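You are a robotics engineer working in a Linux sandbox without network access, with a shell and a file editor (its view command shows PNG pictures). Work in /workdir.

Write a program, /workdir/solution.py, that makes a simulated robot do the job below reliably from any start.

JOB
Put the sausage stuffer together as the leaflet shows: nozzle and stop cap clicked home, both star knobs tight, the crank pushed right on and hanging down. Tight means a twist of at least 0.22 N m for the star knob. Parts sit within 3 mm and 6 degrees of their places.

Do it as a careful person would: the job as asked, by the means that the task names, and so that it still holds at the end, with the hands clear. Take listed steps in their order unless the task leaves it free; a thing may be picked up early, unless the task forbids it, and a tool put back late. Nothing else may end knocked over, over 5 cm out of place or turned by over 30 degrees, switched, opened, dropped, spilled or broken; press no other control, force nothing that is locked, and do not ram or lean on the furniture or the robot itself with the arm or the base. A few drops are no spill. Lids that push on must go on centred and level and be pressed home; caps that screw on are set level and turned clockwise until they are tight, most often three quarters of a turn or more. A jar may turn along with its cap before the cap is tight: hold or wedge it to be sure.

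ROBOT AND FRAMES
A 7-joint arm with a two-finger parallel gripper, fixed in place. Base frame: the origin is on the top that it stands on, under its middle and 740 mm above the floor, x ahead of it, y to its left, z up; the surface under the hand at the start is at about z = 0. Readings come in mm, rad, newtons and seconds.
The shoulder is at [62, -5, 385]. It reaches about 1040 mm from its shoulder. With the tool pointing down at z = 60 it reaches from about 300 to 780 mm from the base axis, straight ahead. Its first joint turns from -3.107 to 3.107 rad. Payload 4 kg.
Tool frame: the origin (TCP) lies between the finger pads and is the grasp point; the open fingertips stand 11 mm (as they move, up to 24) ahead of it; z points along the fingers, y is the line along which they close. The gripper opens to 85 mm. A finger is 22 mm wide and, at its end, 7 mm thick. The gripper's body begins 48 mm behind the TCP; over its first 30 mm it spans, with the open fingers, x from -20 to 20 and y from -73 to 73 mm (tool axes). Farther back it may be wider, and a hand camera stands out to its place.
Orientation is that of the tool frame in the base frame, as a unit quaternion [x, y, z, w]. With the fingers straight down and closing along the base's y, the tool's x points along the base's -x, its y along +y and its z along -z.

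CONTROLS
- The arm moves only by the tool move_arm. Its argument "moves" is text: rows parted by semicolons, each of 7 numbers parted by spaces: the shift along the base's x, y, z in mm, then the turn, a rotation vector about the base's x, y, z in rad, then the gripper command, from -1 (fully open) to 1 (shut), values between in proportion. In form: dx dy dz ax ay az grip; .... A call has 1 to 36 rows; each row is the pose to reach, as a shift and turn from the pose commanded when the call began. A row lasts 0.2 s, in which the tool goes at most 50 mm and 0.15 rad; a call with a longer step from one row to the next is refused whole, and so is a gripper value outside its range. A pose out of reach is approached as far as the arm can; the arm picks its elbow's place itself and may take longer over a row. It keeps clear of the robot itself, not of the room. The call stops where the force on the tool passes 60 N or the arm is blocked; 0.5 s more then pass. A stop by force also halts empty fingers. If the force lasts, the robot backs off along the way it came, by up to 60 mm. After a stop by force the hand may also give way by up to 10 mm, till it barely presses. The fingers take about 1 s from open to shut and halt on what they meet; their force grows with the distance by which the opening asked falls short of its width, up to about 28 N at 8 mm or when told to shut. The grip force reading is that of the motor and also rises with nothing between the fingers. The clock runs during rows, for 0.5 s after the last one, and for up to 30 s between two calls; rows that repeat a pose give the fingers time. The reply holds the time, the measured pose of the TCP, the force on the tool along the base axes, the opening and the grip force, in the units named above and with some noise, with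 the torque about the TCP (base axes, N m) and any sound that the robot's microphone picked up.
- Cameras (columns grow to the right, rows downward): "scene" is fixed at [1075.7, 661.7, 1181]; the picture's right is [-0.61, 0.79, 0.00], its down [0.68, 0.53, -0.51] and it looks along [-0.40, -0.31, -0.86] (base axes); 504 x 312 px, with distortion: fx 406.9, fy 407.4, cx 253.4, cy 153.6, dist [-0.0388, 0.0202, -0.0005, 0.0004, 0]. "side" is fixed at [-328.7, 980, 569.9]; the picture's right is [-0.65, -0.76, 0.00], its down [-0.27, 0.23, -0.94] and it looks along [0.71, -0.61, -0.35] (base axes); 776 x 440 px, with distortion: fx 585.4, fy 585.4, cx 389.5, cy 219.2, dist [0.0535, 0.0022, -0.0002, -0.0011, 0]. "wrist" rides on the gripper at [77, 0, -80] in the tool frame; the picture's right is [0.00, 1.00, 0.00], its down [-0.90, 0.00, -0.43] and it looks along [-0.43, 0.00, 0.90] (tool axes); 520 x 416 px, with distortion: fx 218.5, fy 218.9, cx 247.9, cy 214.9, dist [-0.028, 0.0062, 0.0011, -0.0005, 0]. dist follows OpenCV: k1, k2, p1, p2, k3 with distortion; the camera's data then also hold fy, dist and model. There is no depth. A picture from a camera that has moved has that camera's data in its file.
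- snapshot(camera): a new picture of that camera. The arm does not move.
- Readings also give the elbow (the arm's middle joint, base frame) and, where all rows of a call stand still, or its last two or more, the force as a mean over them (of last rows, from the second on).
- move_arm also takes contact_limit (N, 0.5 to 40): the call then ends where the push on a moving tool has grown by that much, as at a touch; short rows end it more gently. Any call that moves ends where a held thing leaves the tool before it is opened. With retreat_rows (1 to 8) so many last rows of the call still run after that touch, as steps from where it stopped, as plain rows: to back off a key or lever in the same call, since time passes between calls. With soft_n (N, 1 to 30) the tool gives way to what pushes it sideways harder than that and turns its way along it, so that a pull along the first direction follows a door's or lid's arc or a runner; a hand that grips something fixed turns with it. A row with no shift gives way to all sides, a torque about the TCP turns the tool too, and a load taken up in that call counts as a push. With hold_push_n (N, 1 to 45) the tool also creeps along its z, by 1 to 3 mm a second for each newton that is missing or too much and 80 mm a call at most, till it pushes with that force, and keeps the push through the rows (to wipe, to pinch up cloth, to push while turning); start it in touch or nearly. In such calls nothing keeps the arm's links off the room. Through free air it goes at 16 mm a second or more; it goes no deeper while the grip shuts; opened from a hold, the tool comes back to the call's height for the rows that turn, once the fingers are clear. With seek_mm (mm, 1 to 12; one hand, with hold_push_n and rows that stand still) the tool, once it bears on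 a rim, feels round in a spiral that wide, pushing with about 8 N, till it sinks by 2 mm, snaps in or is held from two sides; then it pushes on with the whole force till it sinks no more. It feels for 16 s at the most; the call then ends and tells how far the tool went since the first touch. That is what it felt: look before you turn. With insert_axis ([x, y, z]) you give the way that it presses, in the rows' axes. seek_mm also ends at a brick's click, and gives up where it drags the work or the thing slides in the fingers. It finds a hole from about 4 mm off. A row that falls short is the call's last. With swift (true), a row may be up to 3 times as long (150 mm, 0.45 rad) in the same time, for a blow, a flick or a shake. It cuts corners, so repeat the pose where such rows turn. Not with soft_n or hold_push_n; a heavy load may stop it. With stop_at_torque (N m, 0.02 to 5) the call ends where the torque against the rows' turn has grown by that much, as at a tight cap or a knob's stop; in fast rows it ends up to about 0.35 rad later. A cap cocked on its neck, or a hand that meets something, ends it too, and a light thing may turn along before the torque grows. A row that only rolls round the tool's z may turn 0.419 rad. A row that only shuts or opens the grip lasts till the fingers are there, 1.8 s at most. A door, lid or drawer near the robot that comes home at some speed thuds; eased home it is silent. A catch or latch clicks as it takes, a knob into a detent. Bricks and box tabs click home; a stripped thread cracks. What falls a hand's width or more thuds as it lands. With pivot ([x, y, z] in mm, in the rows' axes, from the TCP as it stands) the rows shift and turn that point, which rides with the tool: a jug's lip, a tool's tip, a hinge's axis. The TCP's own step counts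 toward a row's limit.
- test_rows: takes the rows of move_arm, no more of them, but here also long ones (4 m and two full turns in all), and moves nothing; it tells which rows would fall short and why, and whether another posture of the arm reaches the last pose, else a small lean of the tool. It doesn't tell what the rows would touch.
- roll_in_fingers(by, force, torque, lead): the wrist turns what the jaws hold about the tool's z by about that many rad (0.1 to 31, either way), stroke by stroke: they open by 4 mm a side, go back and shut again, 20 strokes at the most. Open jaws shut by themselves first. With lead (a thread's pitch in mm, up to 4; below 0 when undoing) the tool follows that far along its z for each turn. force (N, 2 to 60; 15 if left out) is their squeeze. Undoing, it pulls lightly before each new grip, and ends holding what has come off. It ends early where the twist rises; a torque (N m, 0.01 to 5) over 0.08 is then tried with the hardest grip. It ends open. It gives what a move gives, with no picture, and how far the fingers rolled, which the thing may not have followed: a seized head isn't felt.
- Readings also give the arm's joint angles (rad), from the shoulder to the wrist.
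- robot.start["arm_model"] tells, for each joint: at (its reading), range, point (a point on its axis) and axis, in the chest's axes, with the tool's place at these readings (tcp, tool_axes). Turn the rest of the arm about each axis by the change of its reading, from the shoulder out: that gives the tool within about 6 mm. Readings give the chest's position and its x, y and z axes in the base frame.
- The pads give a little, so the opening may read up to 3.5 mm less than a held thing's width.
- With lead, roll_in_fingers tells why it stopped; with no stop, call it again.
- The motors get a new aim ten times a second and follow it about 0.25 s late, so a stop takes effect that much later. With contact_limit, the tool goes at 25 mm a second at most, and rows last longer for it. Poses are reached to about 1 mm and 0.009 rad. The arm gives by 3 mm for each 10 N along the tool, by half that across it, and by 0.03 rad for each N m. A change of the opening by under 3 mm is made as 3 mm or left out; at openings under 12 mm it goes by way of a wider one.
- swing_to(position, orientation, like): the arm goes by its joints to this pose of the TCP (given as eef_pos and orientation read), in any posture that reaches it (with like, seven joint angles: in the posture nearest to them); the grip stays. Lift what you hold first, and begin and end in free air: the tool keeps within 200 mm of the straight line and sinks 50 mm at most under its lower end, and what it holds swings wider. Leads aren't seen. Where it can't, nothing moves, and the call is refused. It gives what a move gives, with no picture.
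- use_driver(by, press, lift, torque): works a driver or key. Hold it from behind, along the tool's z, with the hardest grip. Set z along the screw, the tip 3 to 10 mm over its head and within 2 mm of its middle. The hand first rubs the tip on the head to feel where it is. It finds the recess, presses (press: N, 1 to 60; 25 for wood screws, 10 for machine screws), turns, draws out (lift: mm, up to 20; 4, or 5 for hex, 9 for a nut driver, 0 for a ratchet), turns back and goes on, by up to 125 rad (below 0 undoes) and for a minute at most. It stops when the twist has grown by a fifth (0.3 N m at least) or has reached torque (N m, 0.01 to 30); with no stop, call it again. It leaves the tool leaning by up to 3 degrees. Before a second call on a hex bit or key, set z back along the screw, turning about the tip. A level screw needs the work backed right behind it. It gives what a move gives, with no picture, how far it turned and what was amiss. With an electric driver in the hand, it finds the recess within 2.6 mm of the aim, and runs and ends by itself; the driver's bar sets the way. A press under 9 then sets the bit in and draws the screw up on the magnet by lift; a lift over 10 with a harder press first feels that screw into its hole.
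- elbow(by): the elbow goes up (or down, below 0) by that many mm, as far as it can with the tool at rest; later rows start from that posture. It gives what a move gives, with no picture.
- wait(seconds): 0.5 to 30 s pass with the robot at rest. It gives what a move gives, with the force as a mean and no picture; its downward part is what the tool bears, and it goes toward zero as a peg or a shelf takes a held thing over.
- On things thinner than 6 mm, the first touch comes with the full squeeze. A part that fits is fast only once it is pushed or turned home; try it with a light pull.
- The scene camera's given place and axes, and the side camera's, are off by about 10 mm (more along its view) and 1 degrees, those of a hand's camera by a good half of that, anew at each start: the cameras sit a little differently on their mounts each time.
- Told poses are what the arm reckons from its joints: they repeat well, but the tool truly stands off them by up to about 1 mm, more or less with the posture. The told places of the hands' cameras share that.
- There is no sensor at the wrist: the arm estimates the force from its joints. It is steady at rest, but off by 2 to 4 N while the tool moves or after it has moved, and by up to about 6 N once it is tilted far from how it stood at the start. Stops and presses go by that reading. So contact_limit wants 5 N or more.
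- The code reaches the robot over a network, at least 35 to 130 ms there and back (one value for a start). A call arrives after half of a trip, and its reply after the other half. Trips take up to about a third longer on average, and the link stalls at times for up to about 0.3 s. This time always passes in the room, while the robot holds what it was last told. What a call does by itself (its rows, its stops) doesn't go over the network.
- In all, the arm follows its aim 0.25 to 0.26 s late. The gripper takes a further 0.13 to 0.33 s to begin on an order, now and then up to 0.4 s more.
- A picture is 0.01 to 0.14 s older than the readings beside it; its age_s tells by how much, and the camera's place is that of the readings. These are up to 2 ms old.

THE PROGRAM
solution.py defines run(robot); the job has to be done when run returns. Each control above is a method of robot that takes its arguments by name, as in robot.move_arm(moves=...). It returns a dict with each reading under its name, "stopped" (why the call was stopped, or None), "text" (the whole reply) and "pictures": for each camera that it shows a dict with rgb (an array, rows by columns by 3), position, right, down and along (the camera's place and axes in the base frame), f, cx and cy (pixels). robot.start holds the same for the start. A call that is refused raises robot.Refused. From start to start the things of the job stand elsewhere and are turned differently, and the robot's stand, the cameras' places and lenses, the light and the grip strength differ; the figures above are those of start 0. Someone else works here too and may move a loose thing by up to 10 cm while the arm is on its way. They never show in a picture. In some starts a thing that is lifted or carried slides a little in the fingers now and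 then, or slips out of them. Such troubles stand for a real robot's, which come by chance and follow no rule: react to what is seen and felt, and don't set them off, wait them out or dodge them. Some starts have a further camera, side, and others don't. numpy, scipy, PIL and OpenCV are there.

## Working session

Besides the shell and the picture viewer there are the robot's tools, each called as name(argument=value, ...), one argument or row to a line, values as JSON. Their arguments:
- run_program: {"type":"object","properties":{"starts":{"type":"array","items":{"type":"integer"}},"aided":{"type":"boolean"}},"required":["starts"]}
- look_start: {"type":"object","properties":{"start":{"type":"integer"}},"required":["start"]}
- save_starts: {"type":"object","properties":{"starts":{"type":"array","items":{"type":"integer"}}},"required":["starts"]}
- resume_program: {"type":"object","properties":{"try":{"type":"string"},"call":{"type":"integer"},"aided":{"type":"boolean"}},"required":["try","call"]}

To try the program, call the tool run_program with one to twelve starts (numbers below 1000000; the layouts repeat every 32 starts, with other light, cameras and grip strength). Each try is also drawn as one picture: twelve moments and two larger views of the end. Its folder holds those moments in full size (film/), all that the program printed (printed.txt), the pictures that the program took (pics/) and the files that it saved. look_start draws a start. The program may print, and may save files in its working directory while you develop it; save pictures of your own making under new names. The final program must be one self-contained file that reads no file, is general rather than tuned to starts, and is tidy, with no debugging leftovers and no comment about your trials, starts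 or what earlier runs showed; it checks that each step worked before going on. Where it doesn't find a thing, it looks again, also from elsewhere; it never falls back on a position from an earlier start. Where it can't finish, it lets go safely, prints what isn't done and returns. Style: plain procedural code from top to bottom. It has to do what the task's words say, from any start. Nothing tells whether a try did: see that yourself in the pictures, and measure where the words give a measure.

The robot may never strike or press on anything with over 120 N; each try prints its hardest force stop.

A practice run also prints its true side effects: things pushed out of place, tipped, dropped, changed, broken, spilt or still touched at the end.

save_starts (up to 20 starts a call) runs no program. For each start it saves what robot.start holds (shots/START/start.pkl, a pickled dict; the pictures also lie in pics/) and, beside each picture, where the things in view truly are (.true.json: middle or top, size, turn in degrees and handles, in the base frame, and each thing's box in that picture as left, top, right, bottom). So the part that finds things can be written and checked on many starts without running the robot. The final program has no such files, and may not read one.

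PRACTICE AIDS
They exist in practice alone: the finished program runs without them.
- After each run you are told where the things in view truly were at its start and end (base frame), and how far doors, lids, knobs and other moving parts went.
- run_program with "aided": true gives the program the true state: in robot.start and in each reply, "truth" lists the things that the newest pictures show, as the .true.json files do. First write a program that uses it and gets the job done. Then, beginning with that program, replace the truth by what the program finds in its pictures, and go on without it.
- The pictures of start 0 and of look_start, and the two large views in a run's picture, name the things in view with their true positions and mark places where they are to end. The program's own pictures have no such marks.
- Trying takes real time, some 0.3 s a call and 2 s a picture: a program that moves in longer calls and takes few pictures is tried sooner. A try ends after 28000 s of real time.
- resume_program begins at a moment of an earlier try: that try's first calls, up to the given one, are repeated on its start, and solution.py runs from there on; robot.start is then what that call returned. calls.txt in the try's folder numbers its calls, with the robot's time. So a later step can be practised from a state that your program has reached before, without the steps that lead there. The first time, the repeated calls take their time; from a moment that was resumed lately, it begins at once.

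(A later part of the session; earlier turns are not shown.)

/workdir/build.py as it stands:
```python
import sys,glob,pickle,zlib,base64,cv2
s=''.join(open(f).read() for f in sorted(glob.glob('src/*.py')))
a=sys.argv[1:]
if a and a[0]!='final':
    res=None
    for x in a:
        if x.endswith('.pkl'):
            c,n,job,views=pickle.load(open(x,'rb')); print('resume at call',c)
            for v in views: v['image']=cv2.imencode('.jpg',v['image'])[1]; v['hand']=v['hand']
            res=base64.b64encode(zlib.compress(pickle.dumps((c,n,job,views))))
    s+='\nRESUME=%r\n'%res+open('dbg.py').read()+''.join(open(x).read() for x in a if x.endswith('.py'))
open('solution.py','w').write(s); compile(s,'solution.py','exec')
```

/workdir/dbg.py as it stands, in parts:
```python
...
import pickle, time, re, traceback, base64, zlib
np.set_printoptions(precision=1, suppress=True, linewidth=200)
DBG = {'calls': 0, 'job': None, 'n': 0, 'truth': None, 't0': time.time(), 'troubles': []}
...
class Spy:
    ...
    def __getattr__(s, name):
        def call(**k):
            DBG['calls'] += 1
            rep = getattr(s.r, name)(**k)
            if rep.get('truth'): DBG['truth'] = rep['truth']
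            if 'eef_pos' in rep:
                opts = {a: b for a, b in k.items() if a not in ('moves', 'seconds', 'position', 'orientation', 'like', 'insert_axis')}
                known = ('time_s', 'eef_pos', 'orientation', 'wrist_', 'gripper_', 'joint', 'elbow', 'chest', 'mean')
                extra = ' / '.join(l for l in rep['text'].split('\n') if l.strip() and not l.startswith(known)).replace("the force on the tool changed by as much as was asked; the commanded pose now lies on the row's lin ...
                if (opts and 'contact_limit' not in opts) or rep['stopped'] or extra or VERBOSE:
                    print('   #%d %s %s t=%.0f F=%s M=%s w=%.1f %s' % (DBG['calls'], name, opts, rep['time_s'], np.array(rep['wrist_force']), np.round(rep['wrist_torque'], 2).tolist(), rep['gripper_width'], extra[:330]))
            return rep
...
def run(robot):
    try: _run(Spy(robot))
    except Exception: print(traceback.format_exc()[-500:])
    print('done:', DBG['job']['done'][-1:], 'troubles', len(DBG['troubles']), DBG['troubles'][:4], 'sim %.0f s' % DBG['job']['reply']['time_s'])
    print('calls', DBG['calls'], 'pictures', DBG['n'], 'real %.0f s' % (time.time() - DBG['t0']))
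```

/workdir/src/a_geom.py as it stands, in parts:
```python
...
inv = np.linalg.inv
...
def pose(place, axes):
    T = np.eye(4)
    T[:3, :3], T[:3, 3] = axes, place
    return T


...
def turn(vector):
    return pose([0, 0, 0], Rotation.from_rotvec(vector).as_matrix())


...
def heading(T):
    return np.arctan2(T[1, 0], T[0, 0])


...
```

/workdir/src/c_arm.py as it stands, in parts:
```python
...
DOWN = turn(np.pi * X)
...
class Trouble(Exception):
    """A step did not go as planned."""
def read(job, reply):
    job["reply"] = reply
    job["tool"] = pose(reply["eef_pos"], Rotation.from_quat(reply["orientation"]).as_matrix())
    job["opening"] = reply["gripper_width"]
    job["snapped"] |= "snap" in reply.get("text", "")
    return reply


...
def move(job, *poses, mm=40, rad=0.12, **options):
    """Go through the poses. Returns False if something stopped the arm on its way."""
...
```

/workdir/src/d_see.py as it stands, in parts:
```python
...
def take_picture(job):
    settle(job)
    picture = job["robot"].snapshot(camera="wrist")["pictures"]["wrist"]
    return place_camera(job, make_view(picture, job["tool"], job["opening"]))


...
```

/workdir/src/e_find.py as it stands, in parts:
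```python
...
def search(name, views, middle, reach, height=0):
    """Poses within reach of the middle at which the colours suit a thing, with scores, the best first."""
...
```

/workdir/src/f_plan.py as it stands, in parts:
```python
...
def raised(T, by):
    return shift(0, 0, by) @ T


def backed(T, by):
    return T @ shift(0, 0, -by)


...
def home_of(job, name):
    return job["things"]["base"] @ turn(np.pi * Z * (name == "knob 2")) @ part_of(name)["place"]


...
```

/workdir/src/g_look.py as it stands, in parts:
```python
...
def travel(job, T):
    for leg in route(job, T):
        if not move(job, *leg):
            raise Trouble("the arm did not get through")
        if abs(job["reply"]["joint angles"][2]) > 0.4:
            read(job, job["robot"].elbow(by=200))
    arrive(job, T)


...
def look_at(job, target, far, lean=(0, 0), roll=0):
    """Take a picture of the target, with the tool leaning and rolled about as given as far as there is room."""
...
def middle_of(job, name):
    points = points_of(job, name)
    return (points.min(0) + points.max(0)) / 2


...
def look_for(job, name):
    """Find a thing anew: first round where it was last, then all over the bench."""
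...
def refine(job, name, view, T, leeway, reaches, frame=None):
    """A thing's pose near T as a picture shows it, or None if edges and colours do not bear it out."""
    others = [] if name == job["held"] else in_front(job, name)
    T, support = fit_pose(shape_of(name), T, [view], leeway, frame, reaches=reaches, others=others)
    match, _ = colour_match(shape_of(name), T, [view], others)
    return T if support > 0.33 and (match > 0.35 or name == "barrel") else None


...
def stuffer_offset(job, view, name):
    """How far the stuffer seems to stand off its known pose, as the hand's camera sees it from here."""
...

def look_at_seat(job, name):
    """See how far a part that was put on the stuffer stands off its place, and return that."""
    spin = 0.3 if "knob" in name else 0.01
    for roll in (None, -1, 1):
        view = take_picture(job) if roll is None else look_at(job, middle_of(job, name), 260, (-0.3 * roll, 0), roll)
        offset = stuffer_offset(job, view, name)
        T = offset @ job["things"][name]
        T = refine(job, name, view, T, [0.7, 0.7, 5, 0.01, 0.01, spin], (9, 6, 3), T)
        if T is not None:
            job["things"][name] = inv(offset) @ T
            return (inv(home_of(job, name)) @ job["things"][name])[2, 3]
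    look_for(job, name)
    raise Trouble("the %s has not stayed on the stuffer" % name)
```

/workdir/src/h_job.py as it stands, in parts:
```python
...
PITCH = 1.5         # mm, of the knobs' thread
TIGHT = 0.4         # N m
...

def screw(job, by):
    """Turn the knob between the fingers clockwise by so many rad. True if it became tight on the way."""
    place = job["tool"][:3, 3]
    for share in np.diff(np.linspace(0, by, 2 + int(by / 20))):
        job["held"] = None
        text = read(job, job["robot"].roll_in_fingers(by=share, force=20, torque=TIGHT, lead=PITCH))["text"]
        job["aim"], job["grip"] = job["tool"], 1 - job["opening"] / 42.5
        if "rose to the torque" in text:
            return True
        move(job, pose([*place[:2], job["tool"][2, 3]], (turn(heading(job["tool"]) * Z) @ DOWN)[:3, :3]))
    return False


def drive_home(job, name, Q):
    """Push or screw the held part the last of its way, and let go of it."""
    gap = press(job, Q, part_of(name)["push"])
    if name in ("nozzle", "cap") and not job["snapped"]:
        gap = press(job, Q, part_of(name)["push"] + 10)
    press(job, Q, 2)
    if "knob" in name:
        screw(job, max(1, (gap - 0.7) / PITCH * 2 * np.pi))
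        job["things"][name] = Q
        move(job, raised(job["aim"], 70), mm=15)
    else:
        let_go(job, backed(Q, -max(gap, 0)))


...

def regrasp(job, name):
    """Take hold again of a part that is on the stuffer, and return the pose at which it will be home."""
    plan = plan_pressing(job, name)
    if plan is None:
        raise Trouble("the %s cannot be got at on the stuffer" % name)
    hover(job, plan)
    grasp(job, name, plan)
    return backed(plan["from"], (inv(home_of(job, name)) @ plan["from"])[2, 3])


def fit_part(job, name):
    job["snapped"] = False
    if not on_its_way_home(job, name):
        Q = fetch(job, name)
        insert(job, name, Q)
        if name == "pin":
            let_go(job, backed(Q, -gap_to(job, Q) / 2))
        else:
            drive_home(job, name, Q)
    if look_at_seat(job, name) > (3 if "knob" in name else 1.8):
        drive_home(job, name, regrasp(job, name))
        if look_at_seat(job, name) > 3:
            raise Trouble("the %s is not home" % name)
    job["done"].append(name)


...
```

run_program(
  starts=[14,0,1],
  aided=true,
)

```text
start 14: the program ran to its end; ended at 615 s after 296 calls; force stops 0; side effects: none; picture: runs/014_start14/film.png
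truly, at the start (base frame, mm): locking pin middle [438.0, -427.0, 8.0], turned 159.0 degrees; stuffer barrel middle [275.0, -235.0, 50.0], turned -150.0 degrees; stuffer piston middle [352.0, -396.0, 89.0], turned 121.0 degrees; gearbox bridge middle [591.0, -125.0, 22.0], turned 80.0 degrees; stuffer crank middle [775.0, -204.0, 29.0], turned 173.0 degrees; stuffer nozzle middle [674.0, -413.0, 26.0], turned 99.0 degrees; star knob middle [559.0, -336.0, 15.0], turned -38.0 degrees; star knob middle [593.0, -264.0, 15.0], turned 36.0 degrees; round stop cap middle [165.0, -431.0, 14.0], turned 93.0 degrees; leaflet middle [394.0, 104.0, 133.0], turned 0.0 degrees
truly, at the end (base frame, mm): locking pin middle [432.0, -290.0, 41.0], turned 137.0 degrees; stuffer barrel middle [420.0, -219.0, 102.0], turned -179.0 degrees; stuffer piston middle [420.0, -220.0, 141.0], turned 161.0 degrees; gearbox bridge middle [419.0, -248.0, 174.0], turned 0.0 degrees; stuffer crank middle [775.0, -204.0, 29.0], turned 173.0 degrees; stuffer nozzle middle [420.0, -337.0, 27.0], turned 1.0 degrees; star knob middle [559.0, -336.0, 15.0], turned -38.0 degrees; star knob middle [486.0, -220.0, 177.0], turned -140.0 degrees; round stop cap middle [165.0, -431.0, 14.0], turned 93.0 degrees; nozzle rest middle [671.0, -413.0, 13.0], turned 9.0 degrees; pin block middle [250.0, -370.0, 20.0], turned 0.0 degrees; leaflet middle [394.0, 104.0, 133.0], turned 0.0 degrees
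uffer pic 46 sup 0.51 [-0.2 -0.2  0.1]
  look_at_seat knob 1 pic 46 ok sup 0.55 col 0.90 [0.2 -0.1 2.5 | 0.1 -0.0 10.0] w=55.7
  SEAT knob 1 gap 2.5 
== knob 2 (call 285, 952 s real)
   #286 move_arm {} t=600 F=[ 0.3 -1.   1.5] M=[-0.11, 0.11, -0.05] w=55.7 out of reach, approached as far as the arm can: row 5 (row 5: joint 6, 7 at its end (1 is at the shoulder); short by 5.0 mm and 0.07 rad)
Trouble: the arm did not get through
== knob 2 (call 287, 958 s real)
   #288 move_arm {} t=603 F=[ 0.2 -1.6  0.6] M=[0.08, 0.19, -0.12] w=55.7 out of reach, approached as far as the arm can: row 1 (row 1: joint 6, 7 at its end (1 is at the shoulder); short by 6.0 mm and 0.087 rad)
Trouble: the arm did not get through
== knob 2 (call 289, 962 s real)
   #290 move_arm {} t=606 F=[ 0.3 -1.5  0.7] M=[0.08, 0.2, -0.12] w=55.7 out of reach, approached as far as the arm can: row 1 (row 1: joint 6, 7 at its end (1 is at the shoulder); short by 6.0 mm and 0.087 rad)
Trouble: the arm did not get through
== knob 2 (call 291, 966 s real)
   #292 move_arm {} t=609 F=[ 0.7 -1.4  1. ] M=[0.09, 0.2, -0.09] w=55.7 out of reach, approached as far as the arm can: row 1 (row 1: joint 6, 7 at its end (1 is at the shoulder); short by 6.0 mm and 0.087 rad)
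Trouble: the arm did not get through
== knob 2 (call 293, 970 s real)
   #294 move_arm {} t=612 F=[-0.2 -1.   1.3] M=[0.0, 0.03, 0.04] w=55.7 out of reach, approached as far as the arm can: row 1 (row 1: joint 6, 7 at its end (1 is at the shoulder); short by 6.0 mm and 0.087 rad)
Trouble: the arm did not get through
== knob 2 (call 295, 974 s real)
   #296 move_arm {} t=615 F=[-0.3 -1.1  1.8] M=[-0.02, 0.08, 0.08] w=55.7 out of reach, approached as far as the arm can: row 1 (row 1: joint 6, 7 at its end (1 is at the shoulder); short by 6.0 mm and 0.087 rad)
Trouble: the arm did not get through
Traceback (most recent call last):
  File "solution.py", line 1515, in run
    try: _run(Spy(robot))
         ~~~~^^^^^^^^^^^^
  File "solution.py", line 1417, in run
    work(start_job(robot))
    ~~~~^^^^^^^^^^^^^^^^^^
  File "solution.py", line 1410, in work
    keep_trying(job, fit_part, name)
    ~~~~~~~~~~~^^^^^^^^^^^^^^^^^^^^^
  File "solution.py", line 1402, in keep_trying
    raise Trouble("too much trouble")
<run_path>.Trouble: too much trouble

done: ['knob 1'] troubles 7 ['the arm did not get through', 'the arm did not get through', 'the arm did not get through', 'the arm did not get through'] sim 615 s
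calls 296 pictures 46 real 976 s

start 0: the program ran to its end; ended at 574 s after 258 calls; force stops 0; side effects: none; picture: runs/014_start0/film.png
truly, at the start (base frame, mm): locking pin middle [836.0, 199.0, 8.0], turned 61.0 degrees; stuffer barrel middle [616.0, 103.0, 50.0], turned -4.0 degrees; stuffer piston middle [707.0, 231.0, 89.0], turned 49.0 degrees; gearbox bridge middle [378.0, 113.0, 22.0], turned -2.0 degrees; stuffer crank middle [233.0, 163.0, 29.0], turned 116.0 degrees; stuffer nozzle middle [369.0, 378.0, 26.0], turned -76.0 degrees; star knob middle [341.0, 214.0, 15.0], turned -101.0 degrees; star knob middle [354.0, 287.0, 15.0], turned 116.0 degrees; round stop cap middle [808.0, 268.0, 14.0], turned -2.0 degrees; nozzle rest middle [373.0, 379.0, 13.0], turned -167.0 degrees; pin block middle [700.0, 370.0, 20.0], turned 180.0 degrees
truly, at the end (base frame, mm): locking pin middle [518.0, 290.0, 41.0], turned 31.0 degrees; stuffer barrel middle [530.0, 220.0, 102.0], turned 9.0 degrees; stuffer piston middle [530.0, 220.0, 141.0], turned 63.0 degrees; gearbox bridge middle [531.0, 248.0, 174.0], turned -180.0 degrees; stuffer crank middle [233.0, 163.0, 29.0], turned 116.0 degrees; stuffer nozzle middle [530.0, 337.0, 27.0], turned -180.0 degrees; star knob middle [464.0, 220.0, 177.0], turned 27.0 degrees; star knob middle [354.0, 287.0, 15.0], turned 116.0 degrees; round stop cap middle [808.0, 268.0, 14.0], turned -2.0 degrees; nozzle rest middle [373.0, 378.0, 13.0], turned -167.0 degrees; leaflet middle [556.0, -83.0, 133.0], turned 176.0 degrees; pin block middle [700.0, 370.0, 20.0], turned 180.0 degrees
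| -0.1 -0.3 -0.1] w=44.1
  stuffer pic 36 sup 0.58 [-0.3  0.2  0.1]
    -> part at [0.3 -0.4 4.4 | 0.0 0.0 0.1]
   #218 move_arm {'hold_push_n': 8} t=388 F=[-3.8 -1.1  6.3] M=[-0.27, -0.32, -0.02] w=44.1 
    -> part at [-0.1 -0.4 0.7 | -0.1 0.2 0.1]
   #219 move_arm {'hold_push_n': 2} t=391 F=[-0.9  1.2  0.2] M=[-0.2, -0.04, -0.11] w=44.1 
    -> part at [-0.1 -0.4 0.7 | -0.1 0.2 0.1]
  stuffer pic 37 sup 0.57 [-0.4  0.1  0.1]
  look_at_seat bridge pic 37 ok sup 0.61 col 0.87 [-0.6 -0.3 -0.1 | -0.0 0.1 0.1] w=55.6
  SEAT bridge gap 0.7 
== knob 1 (call 224, 650 s real)
   #226 elbow {'by': 200} t=399 F=[-0.7 -0.1 -1.2] M=[-0.04, -0.18, -0.04] w=55.6 out of reach, approached as far as the arm can: row 1
 plan knob 1 cost 0.4 lean 0>0 width 38 opening 60
  approach knob 1 pic 39 ok sup 0.59 col 0.97 [0.3 -0.2 0.2 | -0.0 0.0 1.3] w=60.5
  look_in_hand knob 1 pic 40 ok sup 0.47 col 0.92 [-0.0 1.0 -0.5 | -0.0 -0.1 -0.1] w=37.6
  look_in_hand knob 1 pic 41 ok sup 0.51 col 0.88 [0.2 -0.6 -0.0 | 0.3 0.1 0.0] w=37.6
  stuffer pic 41 sup 0.55 [-0.1 -0.1 -0. ]
    -> part at [0.0 0.0 10.2 | 0.2 -0.0 -0.2]
   #250 move_arm {'hold_push_n': 5} t=438 F=[-0.1 -2.   5.3] M=[0.02, 0.1, -0.03] w=37.6 
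    -> part at [0.3 -0.1 8.5 | 0.2 0.1 -0.2]
   #251 move_arm {'hold_push_n': 2} t=440 F=[ 2.6 -3.2  2.7] M=[0.21, 0.19, 0.01] w=37.6 
    -> part at [0.4 0.0 8.4 | 0.3 -0.0 -0.2]
   #252 roll_in_fingers {'by': np.float64(16.38244637952584), 'force': 20, 'torque': 0.4, 'lead': 1.5} t=507 F=[-0.1 -0.1  1. ] M=[0.06, -0.09, 0.07] w=55.2 fingers rolled: 16.057 / strokes: 6
   #254 roll_in_fingers {'by': np.float64(16.38244637952584), 'force': 20, 'torque': 0.4, 'lead': 1.5} t=570 F=[ 0.1 -0.2  0.7] M=[-0.03, -0.25, -0.07] w=55.2 fingers rolled: 12.566 / strokes: 5
  stuffer pic 42 sup 0.52 [-0.4  0.3 -0.2]
  look_at_seat knob 1 pic 42 ok sup 0.49 col 0.95 [0.2 -0.1 3.1 | 0.0 0.0 -17.8] w=55.2
  SEAT knob 1 gap 3.1 
tion.py", line 1458, in g
    if after: after(r, state, *a, **k)
              ~~~~~^^^^^^^^^^^^^^^^^^^
  File "solution.py", line 1496, in a_plan
    print(' plan', name, p and 'cost %.1f lean %.0f>%.0f width %.0f opening %.0f' % (p['cost'], *[np.degrees(angle_between((p[k] @ p['grasp'])[:3, 2], -Z)) for k in ('from', 'to')], p['width'], p['opening']))
                                                                                                                            ~^^^
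KeyError: 'to'

done: ['bridge'] troubles 0 [] sim 574 s
calls 258 pictures 42 real 930 s

start 1: the program ran to its end; ended at 570 s after 268 calls; force stops 0; side effects: none; picture: runs/014_start1/film.png
truly, at the start (base frame, mm): locking pin middle [435.0, -335.0, 8.0], turned -93.0 degrees; stuffer barrel middle [307.0, -145.0, 50.0], turned 120.0 degrees; stuffer piston middle [145.0, -368.0, 89.0], turned 35.0 degrees; gearbox bridge middle [651.0, -134.0, 22.0], turned -102.0 degrees; stuffer crank middle [783.0, -167.0, 29.0], turned -166.0 degrees; stuffer nozzle middle [797.0, -306.0, 26.0], turned 70.0 degrees; star knob middle [550.0, -398.0, 15.0], turned 126.0 degrees; star knob middle [643.0, -367.0, 15.0], turned -87.0 degrees; round stop cap middle [388.0, -403.0, 14.0], turned 169.0 degrees; leaflet middle [379.0, 81.0, 133.0], turned 0.0 degrees
truly, at the end (base frame, mm): locking pin middle [482.0, -289.0, 41.0], turned 176.0 degrees; stuffer barrel middle [469.0, -220.0, 102.0], turned -132.0 degrees; stuffer piston middle [469.0, -220.0, 141.0], turned 84.0 degrees; gearbox bridge middle [470.0, -247.0, 174.0], turned 0.0 degrees; stuffer crank middle [783.0, -167.0, 29.0], turned -166.0 degrees; stuffer nozzle middle [470.0, -337.0, 27.0], turned 0.0 degrees; star knob middle [536.0, -220.0, 177.0], turned -56.0 degrees; star knob middle [643.0, -367.0, 15.0], turned -87.0 degrees; round stop cap middle [388.0, -403.0, 14.0], turned 169.0 degrees; nozzle rest middle [794.0, -305.0, 13.0], turned -20.0 degrees; pin block middle [300.0, -370.0, 20.0], turned 0.0 degrees; leaflet middle [379.0, 81.0, 133.0], turned 0.0 degrees
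c 42 sup 0.57 [ 0.  -0.7  0.1]
  look_at_seat knob 1 pic 42 ok sup 0.60 col 0.89 [-0.0 0.0 2.7 | 0.0 -0.1 -26.1] w=55.1
  SEAT knob 1 gap 2.7 
== knob 2 (call 257, 892 s real)
   #258 move_arm {} t=555 F=[-0.8  1.1  0.7] M=[0.11, -0.24, -0.02] w=55.1 out of reach, approached as far as the arm can: row 7 (row 7: joint 6, 7 at its end (1 is at the shoulder); short by 4.0 mm and 0.07 rad)
Trouble: the arm did not get through
== knob 2 (call 259, 897 s real)
   #260 move_arm {} t=558 F=[-0.8  1.   0.9] M=[0.12, -0.25, -0.01] w=55.1 out of reach, approached as far as the arm can: row 1 (row 1: joint 6, 7 at its end (1 is at the shoulder); short by 5.0 mm and 0.105 rad)
Trouble: the arm did not get through
== knob 2 (call 261, 900 s real)
   #262 move_arm {} t=561 F=[-0.8  1.   0.8] M=[0.13, -0.23, 0.0] w=55.1 out of reach, approached as far as the arm can: row 1 (row 1: joint 6, 7 at its end (1 is at the shoulder); short by 5.0 mm and 0.105 rad)
Trouble: the arm did not get through
== knob 2 (call 263, 903 s real)
   #264 move_arm {} t=564 F=[-0.8  1.1  0.9] M=[0.11, -0.26, -0.02] w=55.1 out of reach, approached as far as the arm can: row 1 (row 1: joint 6, 7 at its end (1 is at the shoulder); short by 5.0 mm and 0.105 rad)
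Trouble: the arm did not get through
== knob 2 (call 265, 907 s real)
   #266 move_arm {} t=567 F=[-0.7  1.1  0.9] M=[0.12, -0.23, -0.02] w=55.1 out of reach, approached as far as the arm can: row 1 (row 1: joint 6, 7 at its end (1 is at the shoulder); short by 5.0 mm and 0.105 rad)
Trouble: the arm did not get through
== knob 2 (call 267, 911 s real)
   #268 move_arm {} t=570 F=[-0.8  1.   0.9] M=[0.12, -0.22, -0.01] w=55.1 out of reach, approached as far as the arm can: row 1 (row 1: joint 6, 7 at its end (1 is at the shoulder); short by 5.0 mm and 0.105 rad)
Trouble: the arm did not get through
Traceback (most recent call last):
  File "solution.py", line 1515, in run
    try: _run(Spy(robot))
         ~~~~^^^^^^^^^^^^
  File "solution.py", line 1417, in run
    work(start_job(robot))
    ~~~~^^^^^^^^^^^^^^^^^^
  File "solution.py", line 1410, in work
    keep_trying(job, fit_part, name)
    ~~~~~~~~~~~^^^^^^^^^^^^^^^^^^^^^
  File "solution.py", line 1402, in keep_trying
    raise Trouble("too much trouble")
<run_path>.Trouble: too much trouble

done: ['knob 1'] troubles 7 ['the arm did not get through', 'the arm did not get through', 'the arm did not get through', 'the arm did not get through'] sim 570 s
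calls 268 pictures 42 real 912 s
```

```bash
cd /workdir; cut -c1-200 runs/014_start14/printed.txt | head -135
```

```text
   #2 elbow {'by': 200} t=6 F=[ 1.9  0.4 -1.1] M=[-0.15, 0.32, 0.13] w=85.1 out of reach, approached as far as the arm can: row 1
   #7 elbow {'by': 200} t=19 F=[ 1.4 -0.7  0.8] M=[-0.02, 0.21, 0.08] w=85.1 out of reach, approached as far as the arm can: row 1
   #9 elbow {'by': 200} t=21 F=[ 1.4 -0.5  2.4] M=[0.13, 0.23, 0.0] w=85.1 out of reach, approached as far as the arm can: row 1
  travel #9 q=[-0.12, 0.11, 0.54, 2.1, -0.12, 0.75, -2.32] off [-0.7 0.2 -0.5 | -0.0 0.1 0.0]
   #26 elbow {'by': 200} t=42 F=[ 1.2  0.9 -0.9] M=[-0.05, 0.17, 0.01] w=85.1 out of reach, approached as far as the arm can: row 1
  travel #26 q=[-0.94, 0.27, -0.54, 1.89, 0.19, 0.93, 2.26] off [-0.5 0.3 -0.0 | -0.1 0.2 0.0]
   #30 elbow {'by': 200} t=44 F=[ 0.6  1.3 -0.4] M=[-0.42, 0.11, 0.06] w=85.1 out of reach, approached as far as the arm can: row 1
== nozzle (call 38, 114 s real)
 plan pin cost 3.3 lean 0>0 width 15 opening 37
  approach pin pic 11 ok sup 0.52 col 0.95 [-0.7 1.4 -0.1 | 0.0 -0.0 -3.9] w=37.2
  look_in_hand pin pic 12 ok sup 0.39 col 0.97 [-0.2 -0.3 -0.1 | 0.2 -1.0 1.1] w=14.8
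   #65 elbow {'by': 200} t=124 F=[-0.6 -0.3 -0.2] M=[0.08, -0.04, 0.0] w=14.8 out of reach, approached as far as the arm can: row 1
  look_in_hand pin pic 13 ok sup 0.49 col 0.87 [-0.5 -0.2 -0.1 | 0.2 1.0 -0.3] w=14.8
   #75 elbow {'by': 200} t=141 F=[0.4 1.5 0.5] M=[-0.47, 0.09, -0.04] w=33.3 out of reach, approached as far as the arm can: row 1
 plan piston cost 0.2 lean 0>0 width 14 opening 36
  approach piston pic 15 ok sup 0.57 col 0.91 [-0.4 0.1 0.2 | 0.1 -0.1 0.1] w=36.4
  look_in_hand piston pic 16 ok sup 0.50 col 0.89 [0.4 0.2 -1.7 | -0.1 0.0 0.1] w=14.0
   #92 elbow {'by': 200} t=172 F=[ 0.6 -1.5 -3. ] M=[0.16, 0.06, 0.07] w=14.0 out of reach, approached as far as the arm can: row 1
  travel #93 q=[-0.45, 0.61, -0.38, 1.94, 0.37, 0.66, -0.16] off [0.8 -0.1 0.8 | -0.2 -0.0 -0.3]
  look_in_hand piston pic 17 ok sup 0.52 col 0.92 [-0.0 -0.2 -0.2 | -0.1 -0.2 -0.0] w=14.0
   #96 move_arm {'contact_limit': 6} t=177 F=[ 0.  -0.2 -2. ] M=[-0.06, 0.06, 0.08] w=14.0 stopped in row 6: TOUCH
 plan nozzle cost 0.5 lean 15>0 width 20 opening 42
  approach nozzle pic 18 ok sup 0.58 col 0.87 [-1.4 0.5 0.5 | -0.0 0.1 -0.1] w=42.3
  look_in_hand nozzle pic 19 ok sup 0.64 col 0.64 [0.1 -0.8 -0.7 | -0.1 0.1 0.1] w=20.4
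  look_in_hand nozzle pic 20 ok sup 0.66 col 0.68 [0.4 -0.6 0.1 | -0.1 -0.6 -0.1] w=20.4
  stuffer pic 20 sup 0.00 [0. 0. 0.]
    -> part at [-0.0 0.1 10.2 | -0.3 -0.0 -0.2]
   #119 move_arm {'hold_push_n': 26} t=213 F=[  0.5 -26.1  -5.8] M=[-0.06, -0.25, -0.13] w=20.4 heard: snap
    -> part at [0.4 0.3 -0.5 | -2.0 -0.4 0.4]
   #120 move_arm {'hold_push_n': 2} t=215 F=[ 0.9 -4.   1.9] M=[0.14, -0.09, -0.21] w=20.4 
    -> part at [0.2 0.4 -0.3 | -0.3 -0.0 -0.1]
  stuffer pic 21 sup 0.45 [0.1 0.5 0.1]
  look_at_seat nozzle pic 21 ok sup 0.57 col 0.89 [0.0 -0.5 -1.2 | 0.3 -0.1 -0.0] w=31.6
  SEAT nozzle gap -1.2 snapped
== pin (call 125, 358 s real)
 plan pin cost 2.5 lean 45>45 width 15 opening 37
   #131 elbow {'by': 200} t=234 F=[ 0.   0.8 -0.8] M=[-0.2, -0.13, 0.03] w=31.6 out of reach, approached as far as the arm can: row 1
  approach pin pic 23 ok sup 0.58 col 0.96 [0.2 1.7 -0.0 | 0.0 0.0 1.6] w=36.7
  look_in_hand pin pic 24 ok sup 0.57 col 0.87 [-0.4 0.3 0.5 | -0.8 0.9 0.1] w=14.8
   #145 elbow {'by': 200} t=256 F=[0.  2.  2.3] M=[-0.45, 0.16, -0.14] w=14.8 out of reach, approached as far as the arm can: row 1
  look_in_hand pin pic 25 ok sup 0.52 col 0.77 [0.1 0.1 0.1 | -0.2 0.5 -0.1] w=14.8
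  stuffer pic 25 sup 0.39 [-0.8 -0.2  1. ]
    -> part at [0.4 -0.7 9.0 | -0.1 -0.2 0.2]
  stuffer pic 26 sup 0.44 [-0.5 -0.2  0.5]
  look_at_seat pin pic 26 ok sup 0.62 col 0.82 [0.2 -0.1 -3.9 | -0.0 0.0 0.0] w=25.5
  SEAT pin gap 1.1 
== barrel (call 156, 434 s real)
 plan barrel cost 0.2 lean 7>7 width 7 opening 29
   #162 elbow {'by': 200} t=283 F=[0.7 0.6 0.1] M=[-0.24, 0.03, 0.06] w=25.5 out of reach, approached as far as the arm can: row 1
  approach barrel pic 28 ok sup 0.44 col 0.60 [-0.5 -0.3 0.5 | 0.0 -0.1 0.1] w=28.8
  look_in_hand barrel pic 29 ok sup 0.43 col 0.36 [-1.3 0.3 -0.2 | -0.5 0.1 -0.3] w=7.3
  look_in_hand barrel pic 30 ok sup 0.48 col 0.35 [-0.0 0.2 -0.3 | -0.1 0.0 -0.2] w=7.3
  stuffer pic 30 sup 0.54 [-0.7  0.2  0.2]
    -> part at [-0.4 -0.8 2.4 | 0.0 0.1 0.0]
   #181 move_arm {'hold_push_n': 5} t=310 F=[-0.2  0.   1.6] M=[-0.36, -0.01, 0.1] w=7.3 
    -> part at [0.2 -1.4 1.1 | 0.1 0.1 0.0]
   #182 move_arm {'hold_push_n': 2} t=313 F=[ 0.3 -0.3  0.3] M=[-0.26, 0.12, 0.13] w=7.3 
    -> part at [-0.2 -1.7 1.1 | 0.0 0.1 0.0]
  stuffer pic 31 sup 0.61 [-0.5  0.1  0.1]
  look_at_seat barrel pic 31 ok sup 0.50 col 0.56 [-0.1 -0.0 0.1 | 0.4 -0.1 0.0] w=18.5
  SEAT barrel gap 1.2 
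== piston (call 187, 516 s real)
 plan piston cost 0.1 lean 0>0 width 14 opening 36
  approach piston pic 33 ok sup 0.56 col 0.92 [-0.5 -1.8 0.4 | 0.1 -0.1 0.4] w=35.3
  look_in_hand piston pic 34 ok sup 0.48 col 0.90 [0.1 0.4 -0.9 | 0.1 0.0 -0.0] w=13.7
  look_in_hand piston pic 35 ok sup 0.49 col 0.89 [0.2 0.0 -0.8 | 0.1 0.4 -0.1] w=13.7
  stuffer pic 35 sup 0.56 [-0.2  0.4  0. ]
    -> part at [-0.5 -0.5 3.4 | -0.1 0.2 0.2]
   #213 move_arm {'hold_push_n': 8} t=363 F=[-1.5 -0.7  6.4] M=[0.31, 0.06, 0.03] w=13.7 
    -> part at [-0.4 -0.3 2.5 | -0.1 0.1 0.2]
   #214 move_arm {'hold_push_n': 2} t=366 F=[ 0.6 -0.5 -0.2] M=[0.07, 0.28, 0.12] w=13.7 
    -> part at [-0.0 -0.1 2.5 | -0.1 0.1 0.2]
  stuffer pic 36 sup 0.56 [-0.2  0.3  0.1]
  look_at_seat piston pic 36 ok sup 0.41 col 0.50 [-0.1 0.3 -5.3 | 0.3 -0.7 0.0] w=25.2
  SEAT piston gap -2.9 
== bridge (call 219, 599 s real)
 plan bridge cost 0.4 lean 0>0 width 44 opening 66
  approach bridge pic 38 ok sup 0.54 col 0.89 [-0.6 0.1 0.8 | -0.0 -0.2 0.1] w=66.4
  look_in_hand bridge pic 39 ok sup 0.45 col 0.82 [-0.1 0.4 -0.8 | -0.1 -0.1 0.1] w=44.0
  look_in_hand bridge pic 40 ok sup 0.48 col 0.87 [-0.0 -0.6 0.4 | 0.2 0.1 0.1] w=44.0
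  stuffer pic 40 sup 0.54 [0.1 0.1 0.1]
    -> part at [0.0 -0.2 3.1 | -0.2 -0.2 0.1]
   #244 move_arm {'hold_push_n': 8} t=414 F=[-0.4  1.9  4.7] M=[-0.2, 0.13, 0.16] w=44.0 
    -> part at [0.2 0.1 1.0 | -0.1 -0.2 0.2]
   #245 move_arm {'hold_push_n': 2} t=417 F=[ 0.5  0.6 -1.4] M=[-0.11, 0.12, 0.13] w=44.0 
    -> part at [-0.0 0.1 1.1 | -0.2 -0.2 0.1]
  stuffer pic 41 sup 0.53 [0.2 0.2 0.1]
  look_at_seat bridge pic 41 ok sup 0.52 col 0.87 [-0.0 -0.3 0.2 | -0.4 0.0 0.1] w=55.7
  SEAT bridge gap 1.1 
== knob 1 (call 250, 679 s real)
 plan knob 1 cost 0.2 lean 0>0 width 38 opening 60
  approach knob 1 pic 43 ok sup 0.56 col 0.96 [-1.1 0.9 0.2 | -0.0 -0.0 -2.3] w=60.5
  look_in_hand knob 1 pic 44 ok sup 0.48 col 0.94 [0.6 0.1 -0.6 | 0.1 0.1 -0.1] w=38.1
  look_in_hand knob 1 pic 45 ok sup 0.39 col 0.90 [-0.2 0.4 -0.2 | -0.2 0.4 -0.2] w=38.1
  stuffer pic 45 sup 0.51 [-0.3 -0.  -0. ]
    -> part at [-0.6 -0.6 10.2 | -0.3 0.3 0.0]
   #277 move_arm {'hold_push_n': 5} t=459 F=[-0.2  0.7  4.1] M=[-0.16, 0.08, 0.04] w=38.1 
    -> part at [-0.1 -0.9 8.9 | -0.3 0.2 0.0]
   #278 move_arm {'hold_push_n': 2} t=462 F=[0.4 0.3 1.6] M=[-0.17, 0.08, 0.04] w=38.1 
    -> part at [-0.1 -0.9 8.9 | -0.3 0.2 0.0]
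   #279 roll_in_fingers {'by': np.float64(17.230423566033796), 'force': 20, 'torque': 0.4, 'lead': 1.5} t=530 F=[ 0.1 -0.2  1.7] M=[-0.02, -0.22, 0.06] w=55.7 fingers rolled: 16.581 / strokes: 6
   #281 roll_in_fingers {'by': np.float64(17.230423566033796), 'force': 20, 'torque': 0.4, 'lead': 1.5} t=594 F=[ 1.1 -1.   0.8] M=[0.04, 0.29, 0.03] w=55.7 fingers rolled: 12.566 / strokes: 5
  stuffer pic 46 sup 0.51 [-0.2 -0.2  0.1]
  look_at_seat knob 1 pic 46 ok sup 0.55 col 0.90 [0.2 -0.1 2.5 | 0.1 -0.0 10.0] w=55.7
  SEAT knob 1 gap 2.5 
== knob 2 (call 285, 952 s real)
   #286 move_arm {} t=600 F=[ 0.3 -1.   1.5] M=[-0.11, 0.11, -0.05] w=55.7 out of reach, approached as far as the arm can: row 5 (row 5: joint 6, 7 at its end (1 is at the shoulder); short by 5.0 mm a
Trouble: the arm did not get through
== knob 2 (call 287, 958 s real)
   #288 move_arm {} t=603 F=[ 0.2 -1.6  0.6] M=[0.08, 0.19, -0.12] w=55.7 out of reach, approached as far as the arm can: row 1 (row 1: joint 6, 7 at its end (1 is at the shoulder); short by 6.0 mm an
Trouble: the arm did not get through
== knob 2 (call 289, 962 s real)
   #290 move_arm {} t=606 F=[ 0.3 -1.5  0.7] M=[0.08, 0.2, -0.12] w=55.7 out of reach, approached as far as the arm can: row 1 (row 1: joint 6, 7 at its end (1 is at the shoulder); short by 6.0 mm and
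Trouble: the arm did not get through
== knob 2 (call 291, 966 s real)
   #292 move_arm {} t=609 F=[ 0.7 -1.4  1. ] M=[0.09, 0.2, -0.09] w=55.7 out of reach, approached as far as the arm can: row 1 (row 1: joint 6, 7 at its end (1 is at the shoulder); short by 6.0 mm and
Trouble: the arm did not get through
== knob 2 (call 293, 970 s real)
   #294 move_arm {} t=612 F=[-0.2 -1.   1.3] M=[0.0, 0.03, 0.04] w=55.7 out of reach, approached as far as the arm can: row 1 (row 1: joint 6, 7 at its end (1 is at the shoulder); short by 6.0 mm and 
Trouble: the arm did not get through
== knob 2 (call 295, 974 s real)
   #296 move_arm {} t=615 F=[-0.3 -1.1  1.8] M=[-0.02, 0.08, 0.08] w=55.7 out of reach, approached as far as the arm can: row 1 (row 1: joint 6, 7 at its end (1 is at the shoulder); short by 6.0 mm an
Trouble: the arm did not get through
Traceback (most recent call last):
  File "solution.py", line 1515, in run
    try: _run(Spy(robot))
         ~~~~^^^^^^^^^^^^
  File "solution.py", line 1417, in run
    work(start_job(robot))
    ~~~~^^^^^^^^^^^^^^^^^^
  File "solution.py", line 1410, in work
    keep_trying(job, fit_part, name)
    ~~~~~~~~~~~^^^^^^^^^^^^^^^^^^^^^
  File "solution.py", line 1402, in keep_trying
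    raise Trouble("too much trouble")
```

```bash
cd /workdir; python3 - <<'E'
s=open('src/h_job.py').read()
old=s[s.index('def screw('):s.index('def drive_home(')]
new='''def screw(job, Q, by):
    """Turn the held knob clockwise by so many rad and let go. True if it became tight on the way."""
    job["things"][job["held"]], job["held"] = Q, None
    place, tight = job["tool"][:2, 3], False
    for _ in range(6):
        if by < 0.5 or tight:
            break
        reply = read(job, job["robot"].roll_in_fingers(by=min(by, 12), force=20, torque=TIGHT, lead=PITCH))
        by, tight = by - reply["fingers rolled"], "rose to the torque" in reply["text"]
        job["aim"], job["grip"] = job["tool"], 1 - job["opening"] / 42.5
        move(job, pose([*place, job["tool"][2, 3]], (turn(heading(job["tool"]) * Z) @ DOWN)[:3, :3]))
    above = raised(job["aim"], 70)
    move(job, above, mm=15)
    move(job, above @ turn(0.5 * job["reply"]["joint angles"][6] * Z))
    return tight


'''
s=s.replace(old,new)
s=s.replace('''        screw(job, max(1, (gap - 0.7) / PITCH * 2 * np.pi))
        job["things"][name] = Q
        move(job, raised(job["aim"], 70), mm=15)
''','''        screw(job, Q, max(1, (gap - 0.7) / PITCH * 2 * np.pi))
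''')
s=s.replace('''    regrasp(job, name)
    tight = screw(job, 39)
    move(job, raised(job["aim"], 70), mm=15)
    if not tight or look_at_seat(job, name) > 3:
''','''    if not screw(job, regrasp(job, name), 36) or look_at_seat(job, name) > 3:
''')
s=s.replace('''    if look_at_seat(job, name) > (3 if "knob" in name else 1.8):''','''    if look_at_seat(job, name) > 2:''')
open('src/h_job.py','w').write(s)
s=open('src/g_look.py').read()
s=s.replace('''        if abs(job["reply"]["joint angles"][2]) > 0.4:
            read(job, job["robot"].elbow(by=200))
''','')
old=s[s.index('def look_at_seat('):]
new='''def look_at_seat(job, name):
    """See how far a part that was put on the stuffer is short of its place; if in doubt, from more sides."""
    gap, spin = None, 0.3 if "knob" in name else 0.01
    for roll in (None, -1, 1):
        view = take_picture(job) if roll is None else look_at(job, middle_of(job, name), 260, (-0.4 * roll, 0), roll)
        offset = stuffer_offset(job, view, name)
        T = offset @ job["things"][name]
        T = refine(job, name, view, T, [0.7, 0.7, 5, 0.01, 0.01, spin], (9, 6, 3), T)
        if T is not None:
            gap = (inv(offset @ home_of(job, name)) @ T)[2, 3]
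            job["things"][name] = backed(inv(offset) @ T, gap if gap < 2 else 0)
            if gap < 2:
                break
    if gap is None:
        look_for(job, name)
        raise Trouble("the %s has not stayed on the stuffer" % name)
    return gap
'''
s=s.replace(old,new)
open('src/g_look.py','w').write(s)
s=open('dbg.py').read()
s=s.replace("for k in ('from', 'to')]","for k in ('from', 'to' if 'to' in p else 'from')]")
s=s.replace("np.set_printoptions(","""import builtins
LOG = open('log.txt', 'w')
def print(*a): builtins.print(*a, file=LOG, flush=True)
np.set_printoptions(""",1)
s=s.replace("except Exception: print(traceback.format_exc()[-500:])","except Exception as e:\n        print(traceback.format_exc()); builtins.print(repr(e))")
s=s.replace("    print('done:'","    builtins.print('done:'").replace("    print('calls', DBG","    builtins.print('calls', DBG")
s=s.replace("DBG['troubles'][:4]","list(dict.fromkeys(DBG['troubles']))[:4]")
s=s.replace("            if rep.get('truth')","            if name == 'roll_in_fingers' and 'fingers rolled' not in rep: print('KEYS', list(rep)); rep['fingers rolled'] = float(re.search(r'rolled: (\\S+)', rep['text'])[1])\n            if rep.get('truth')")
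open('dbg.py','w').write(s)
E
python3 build.py debug
```

```text
(no output)
```

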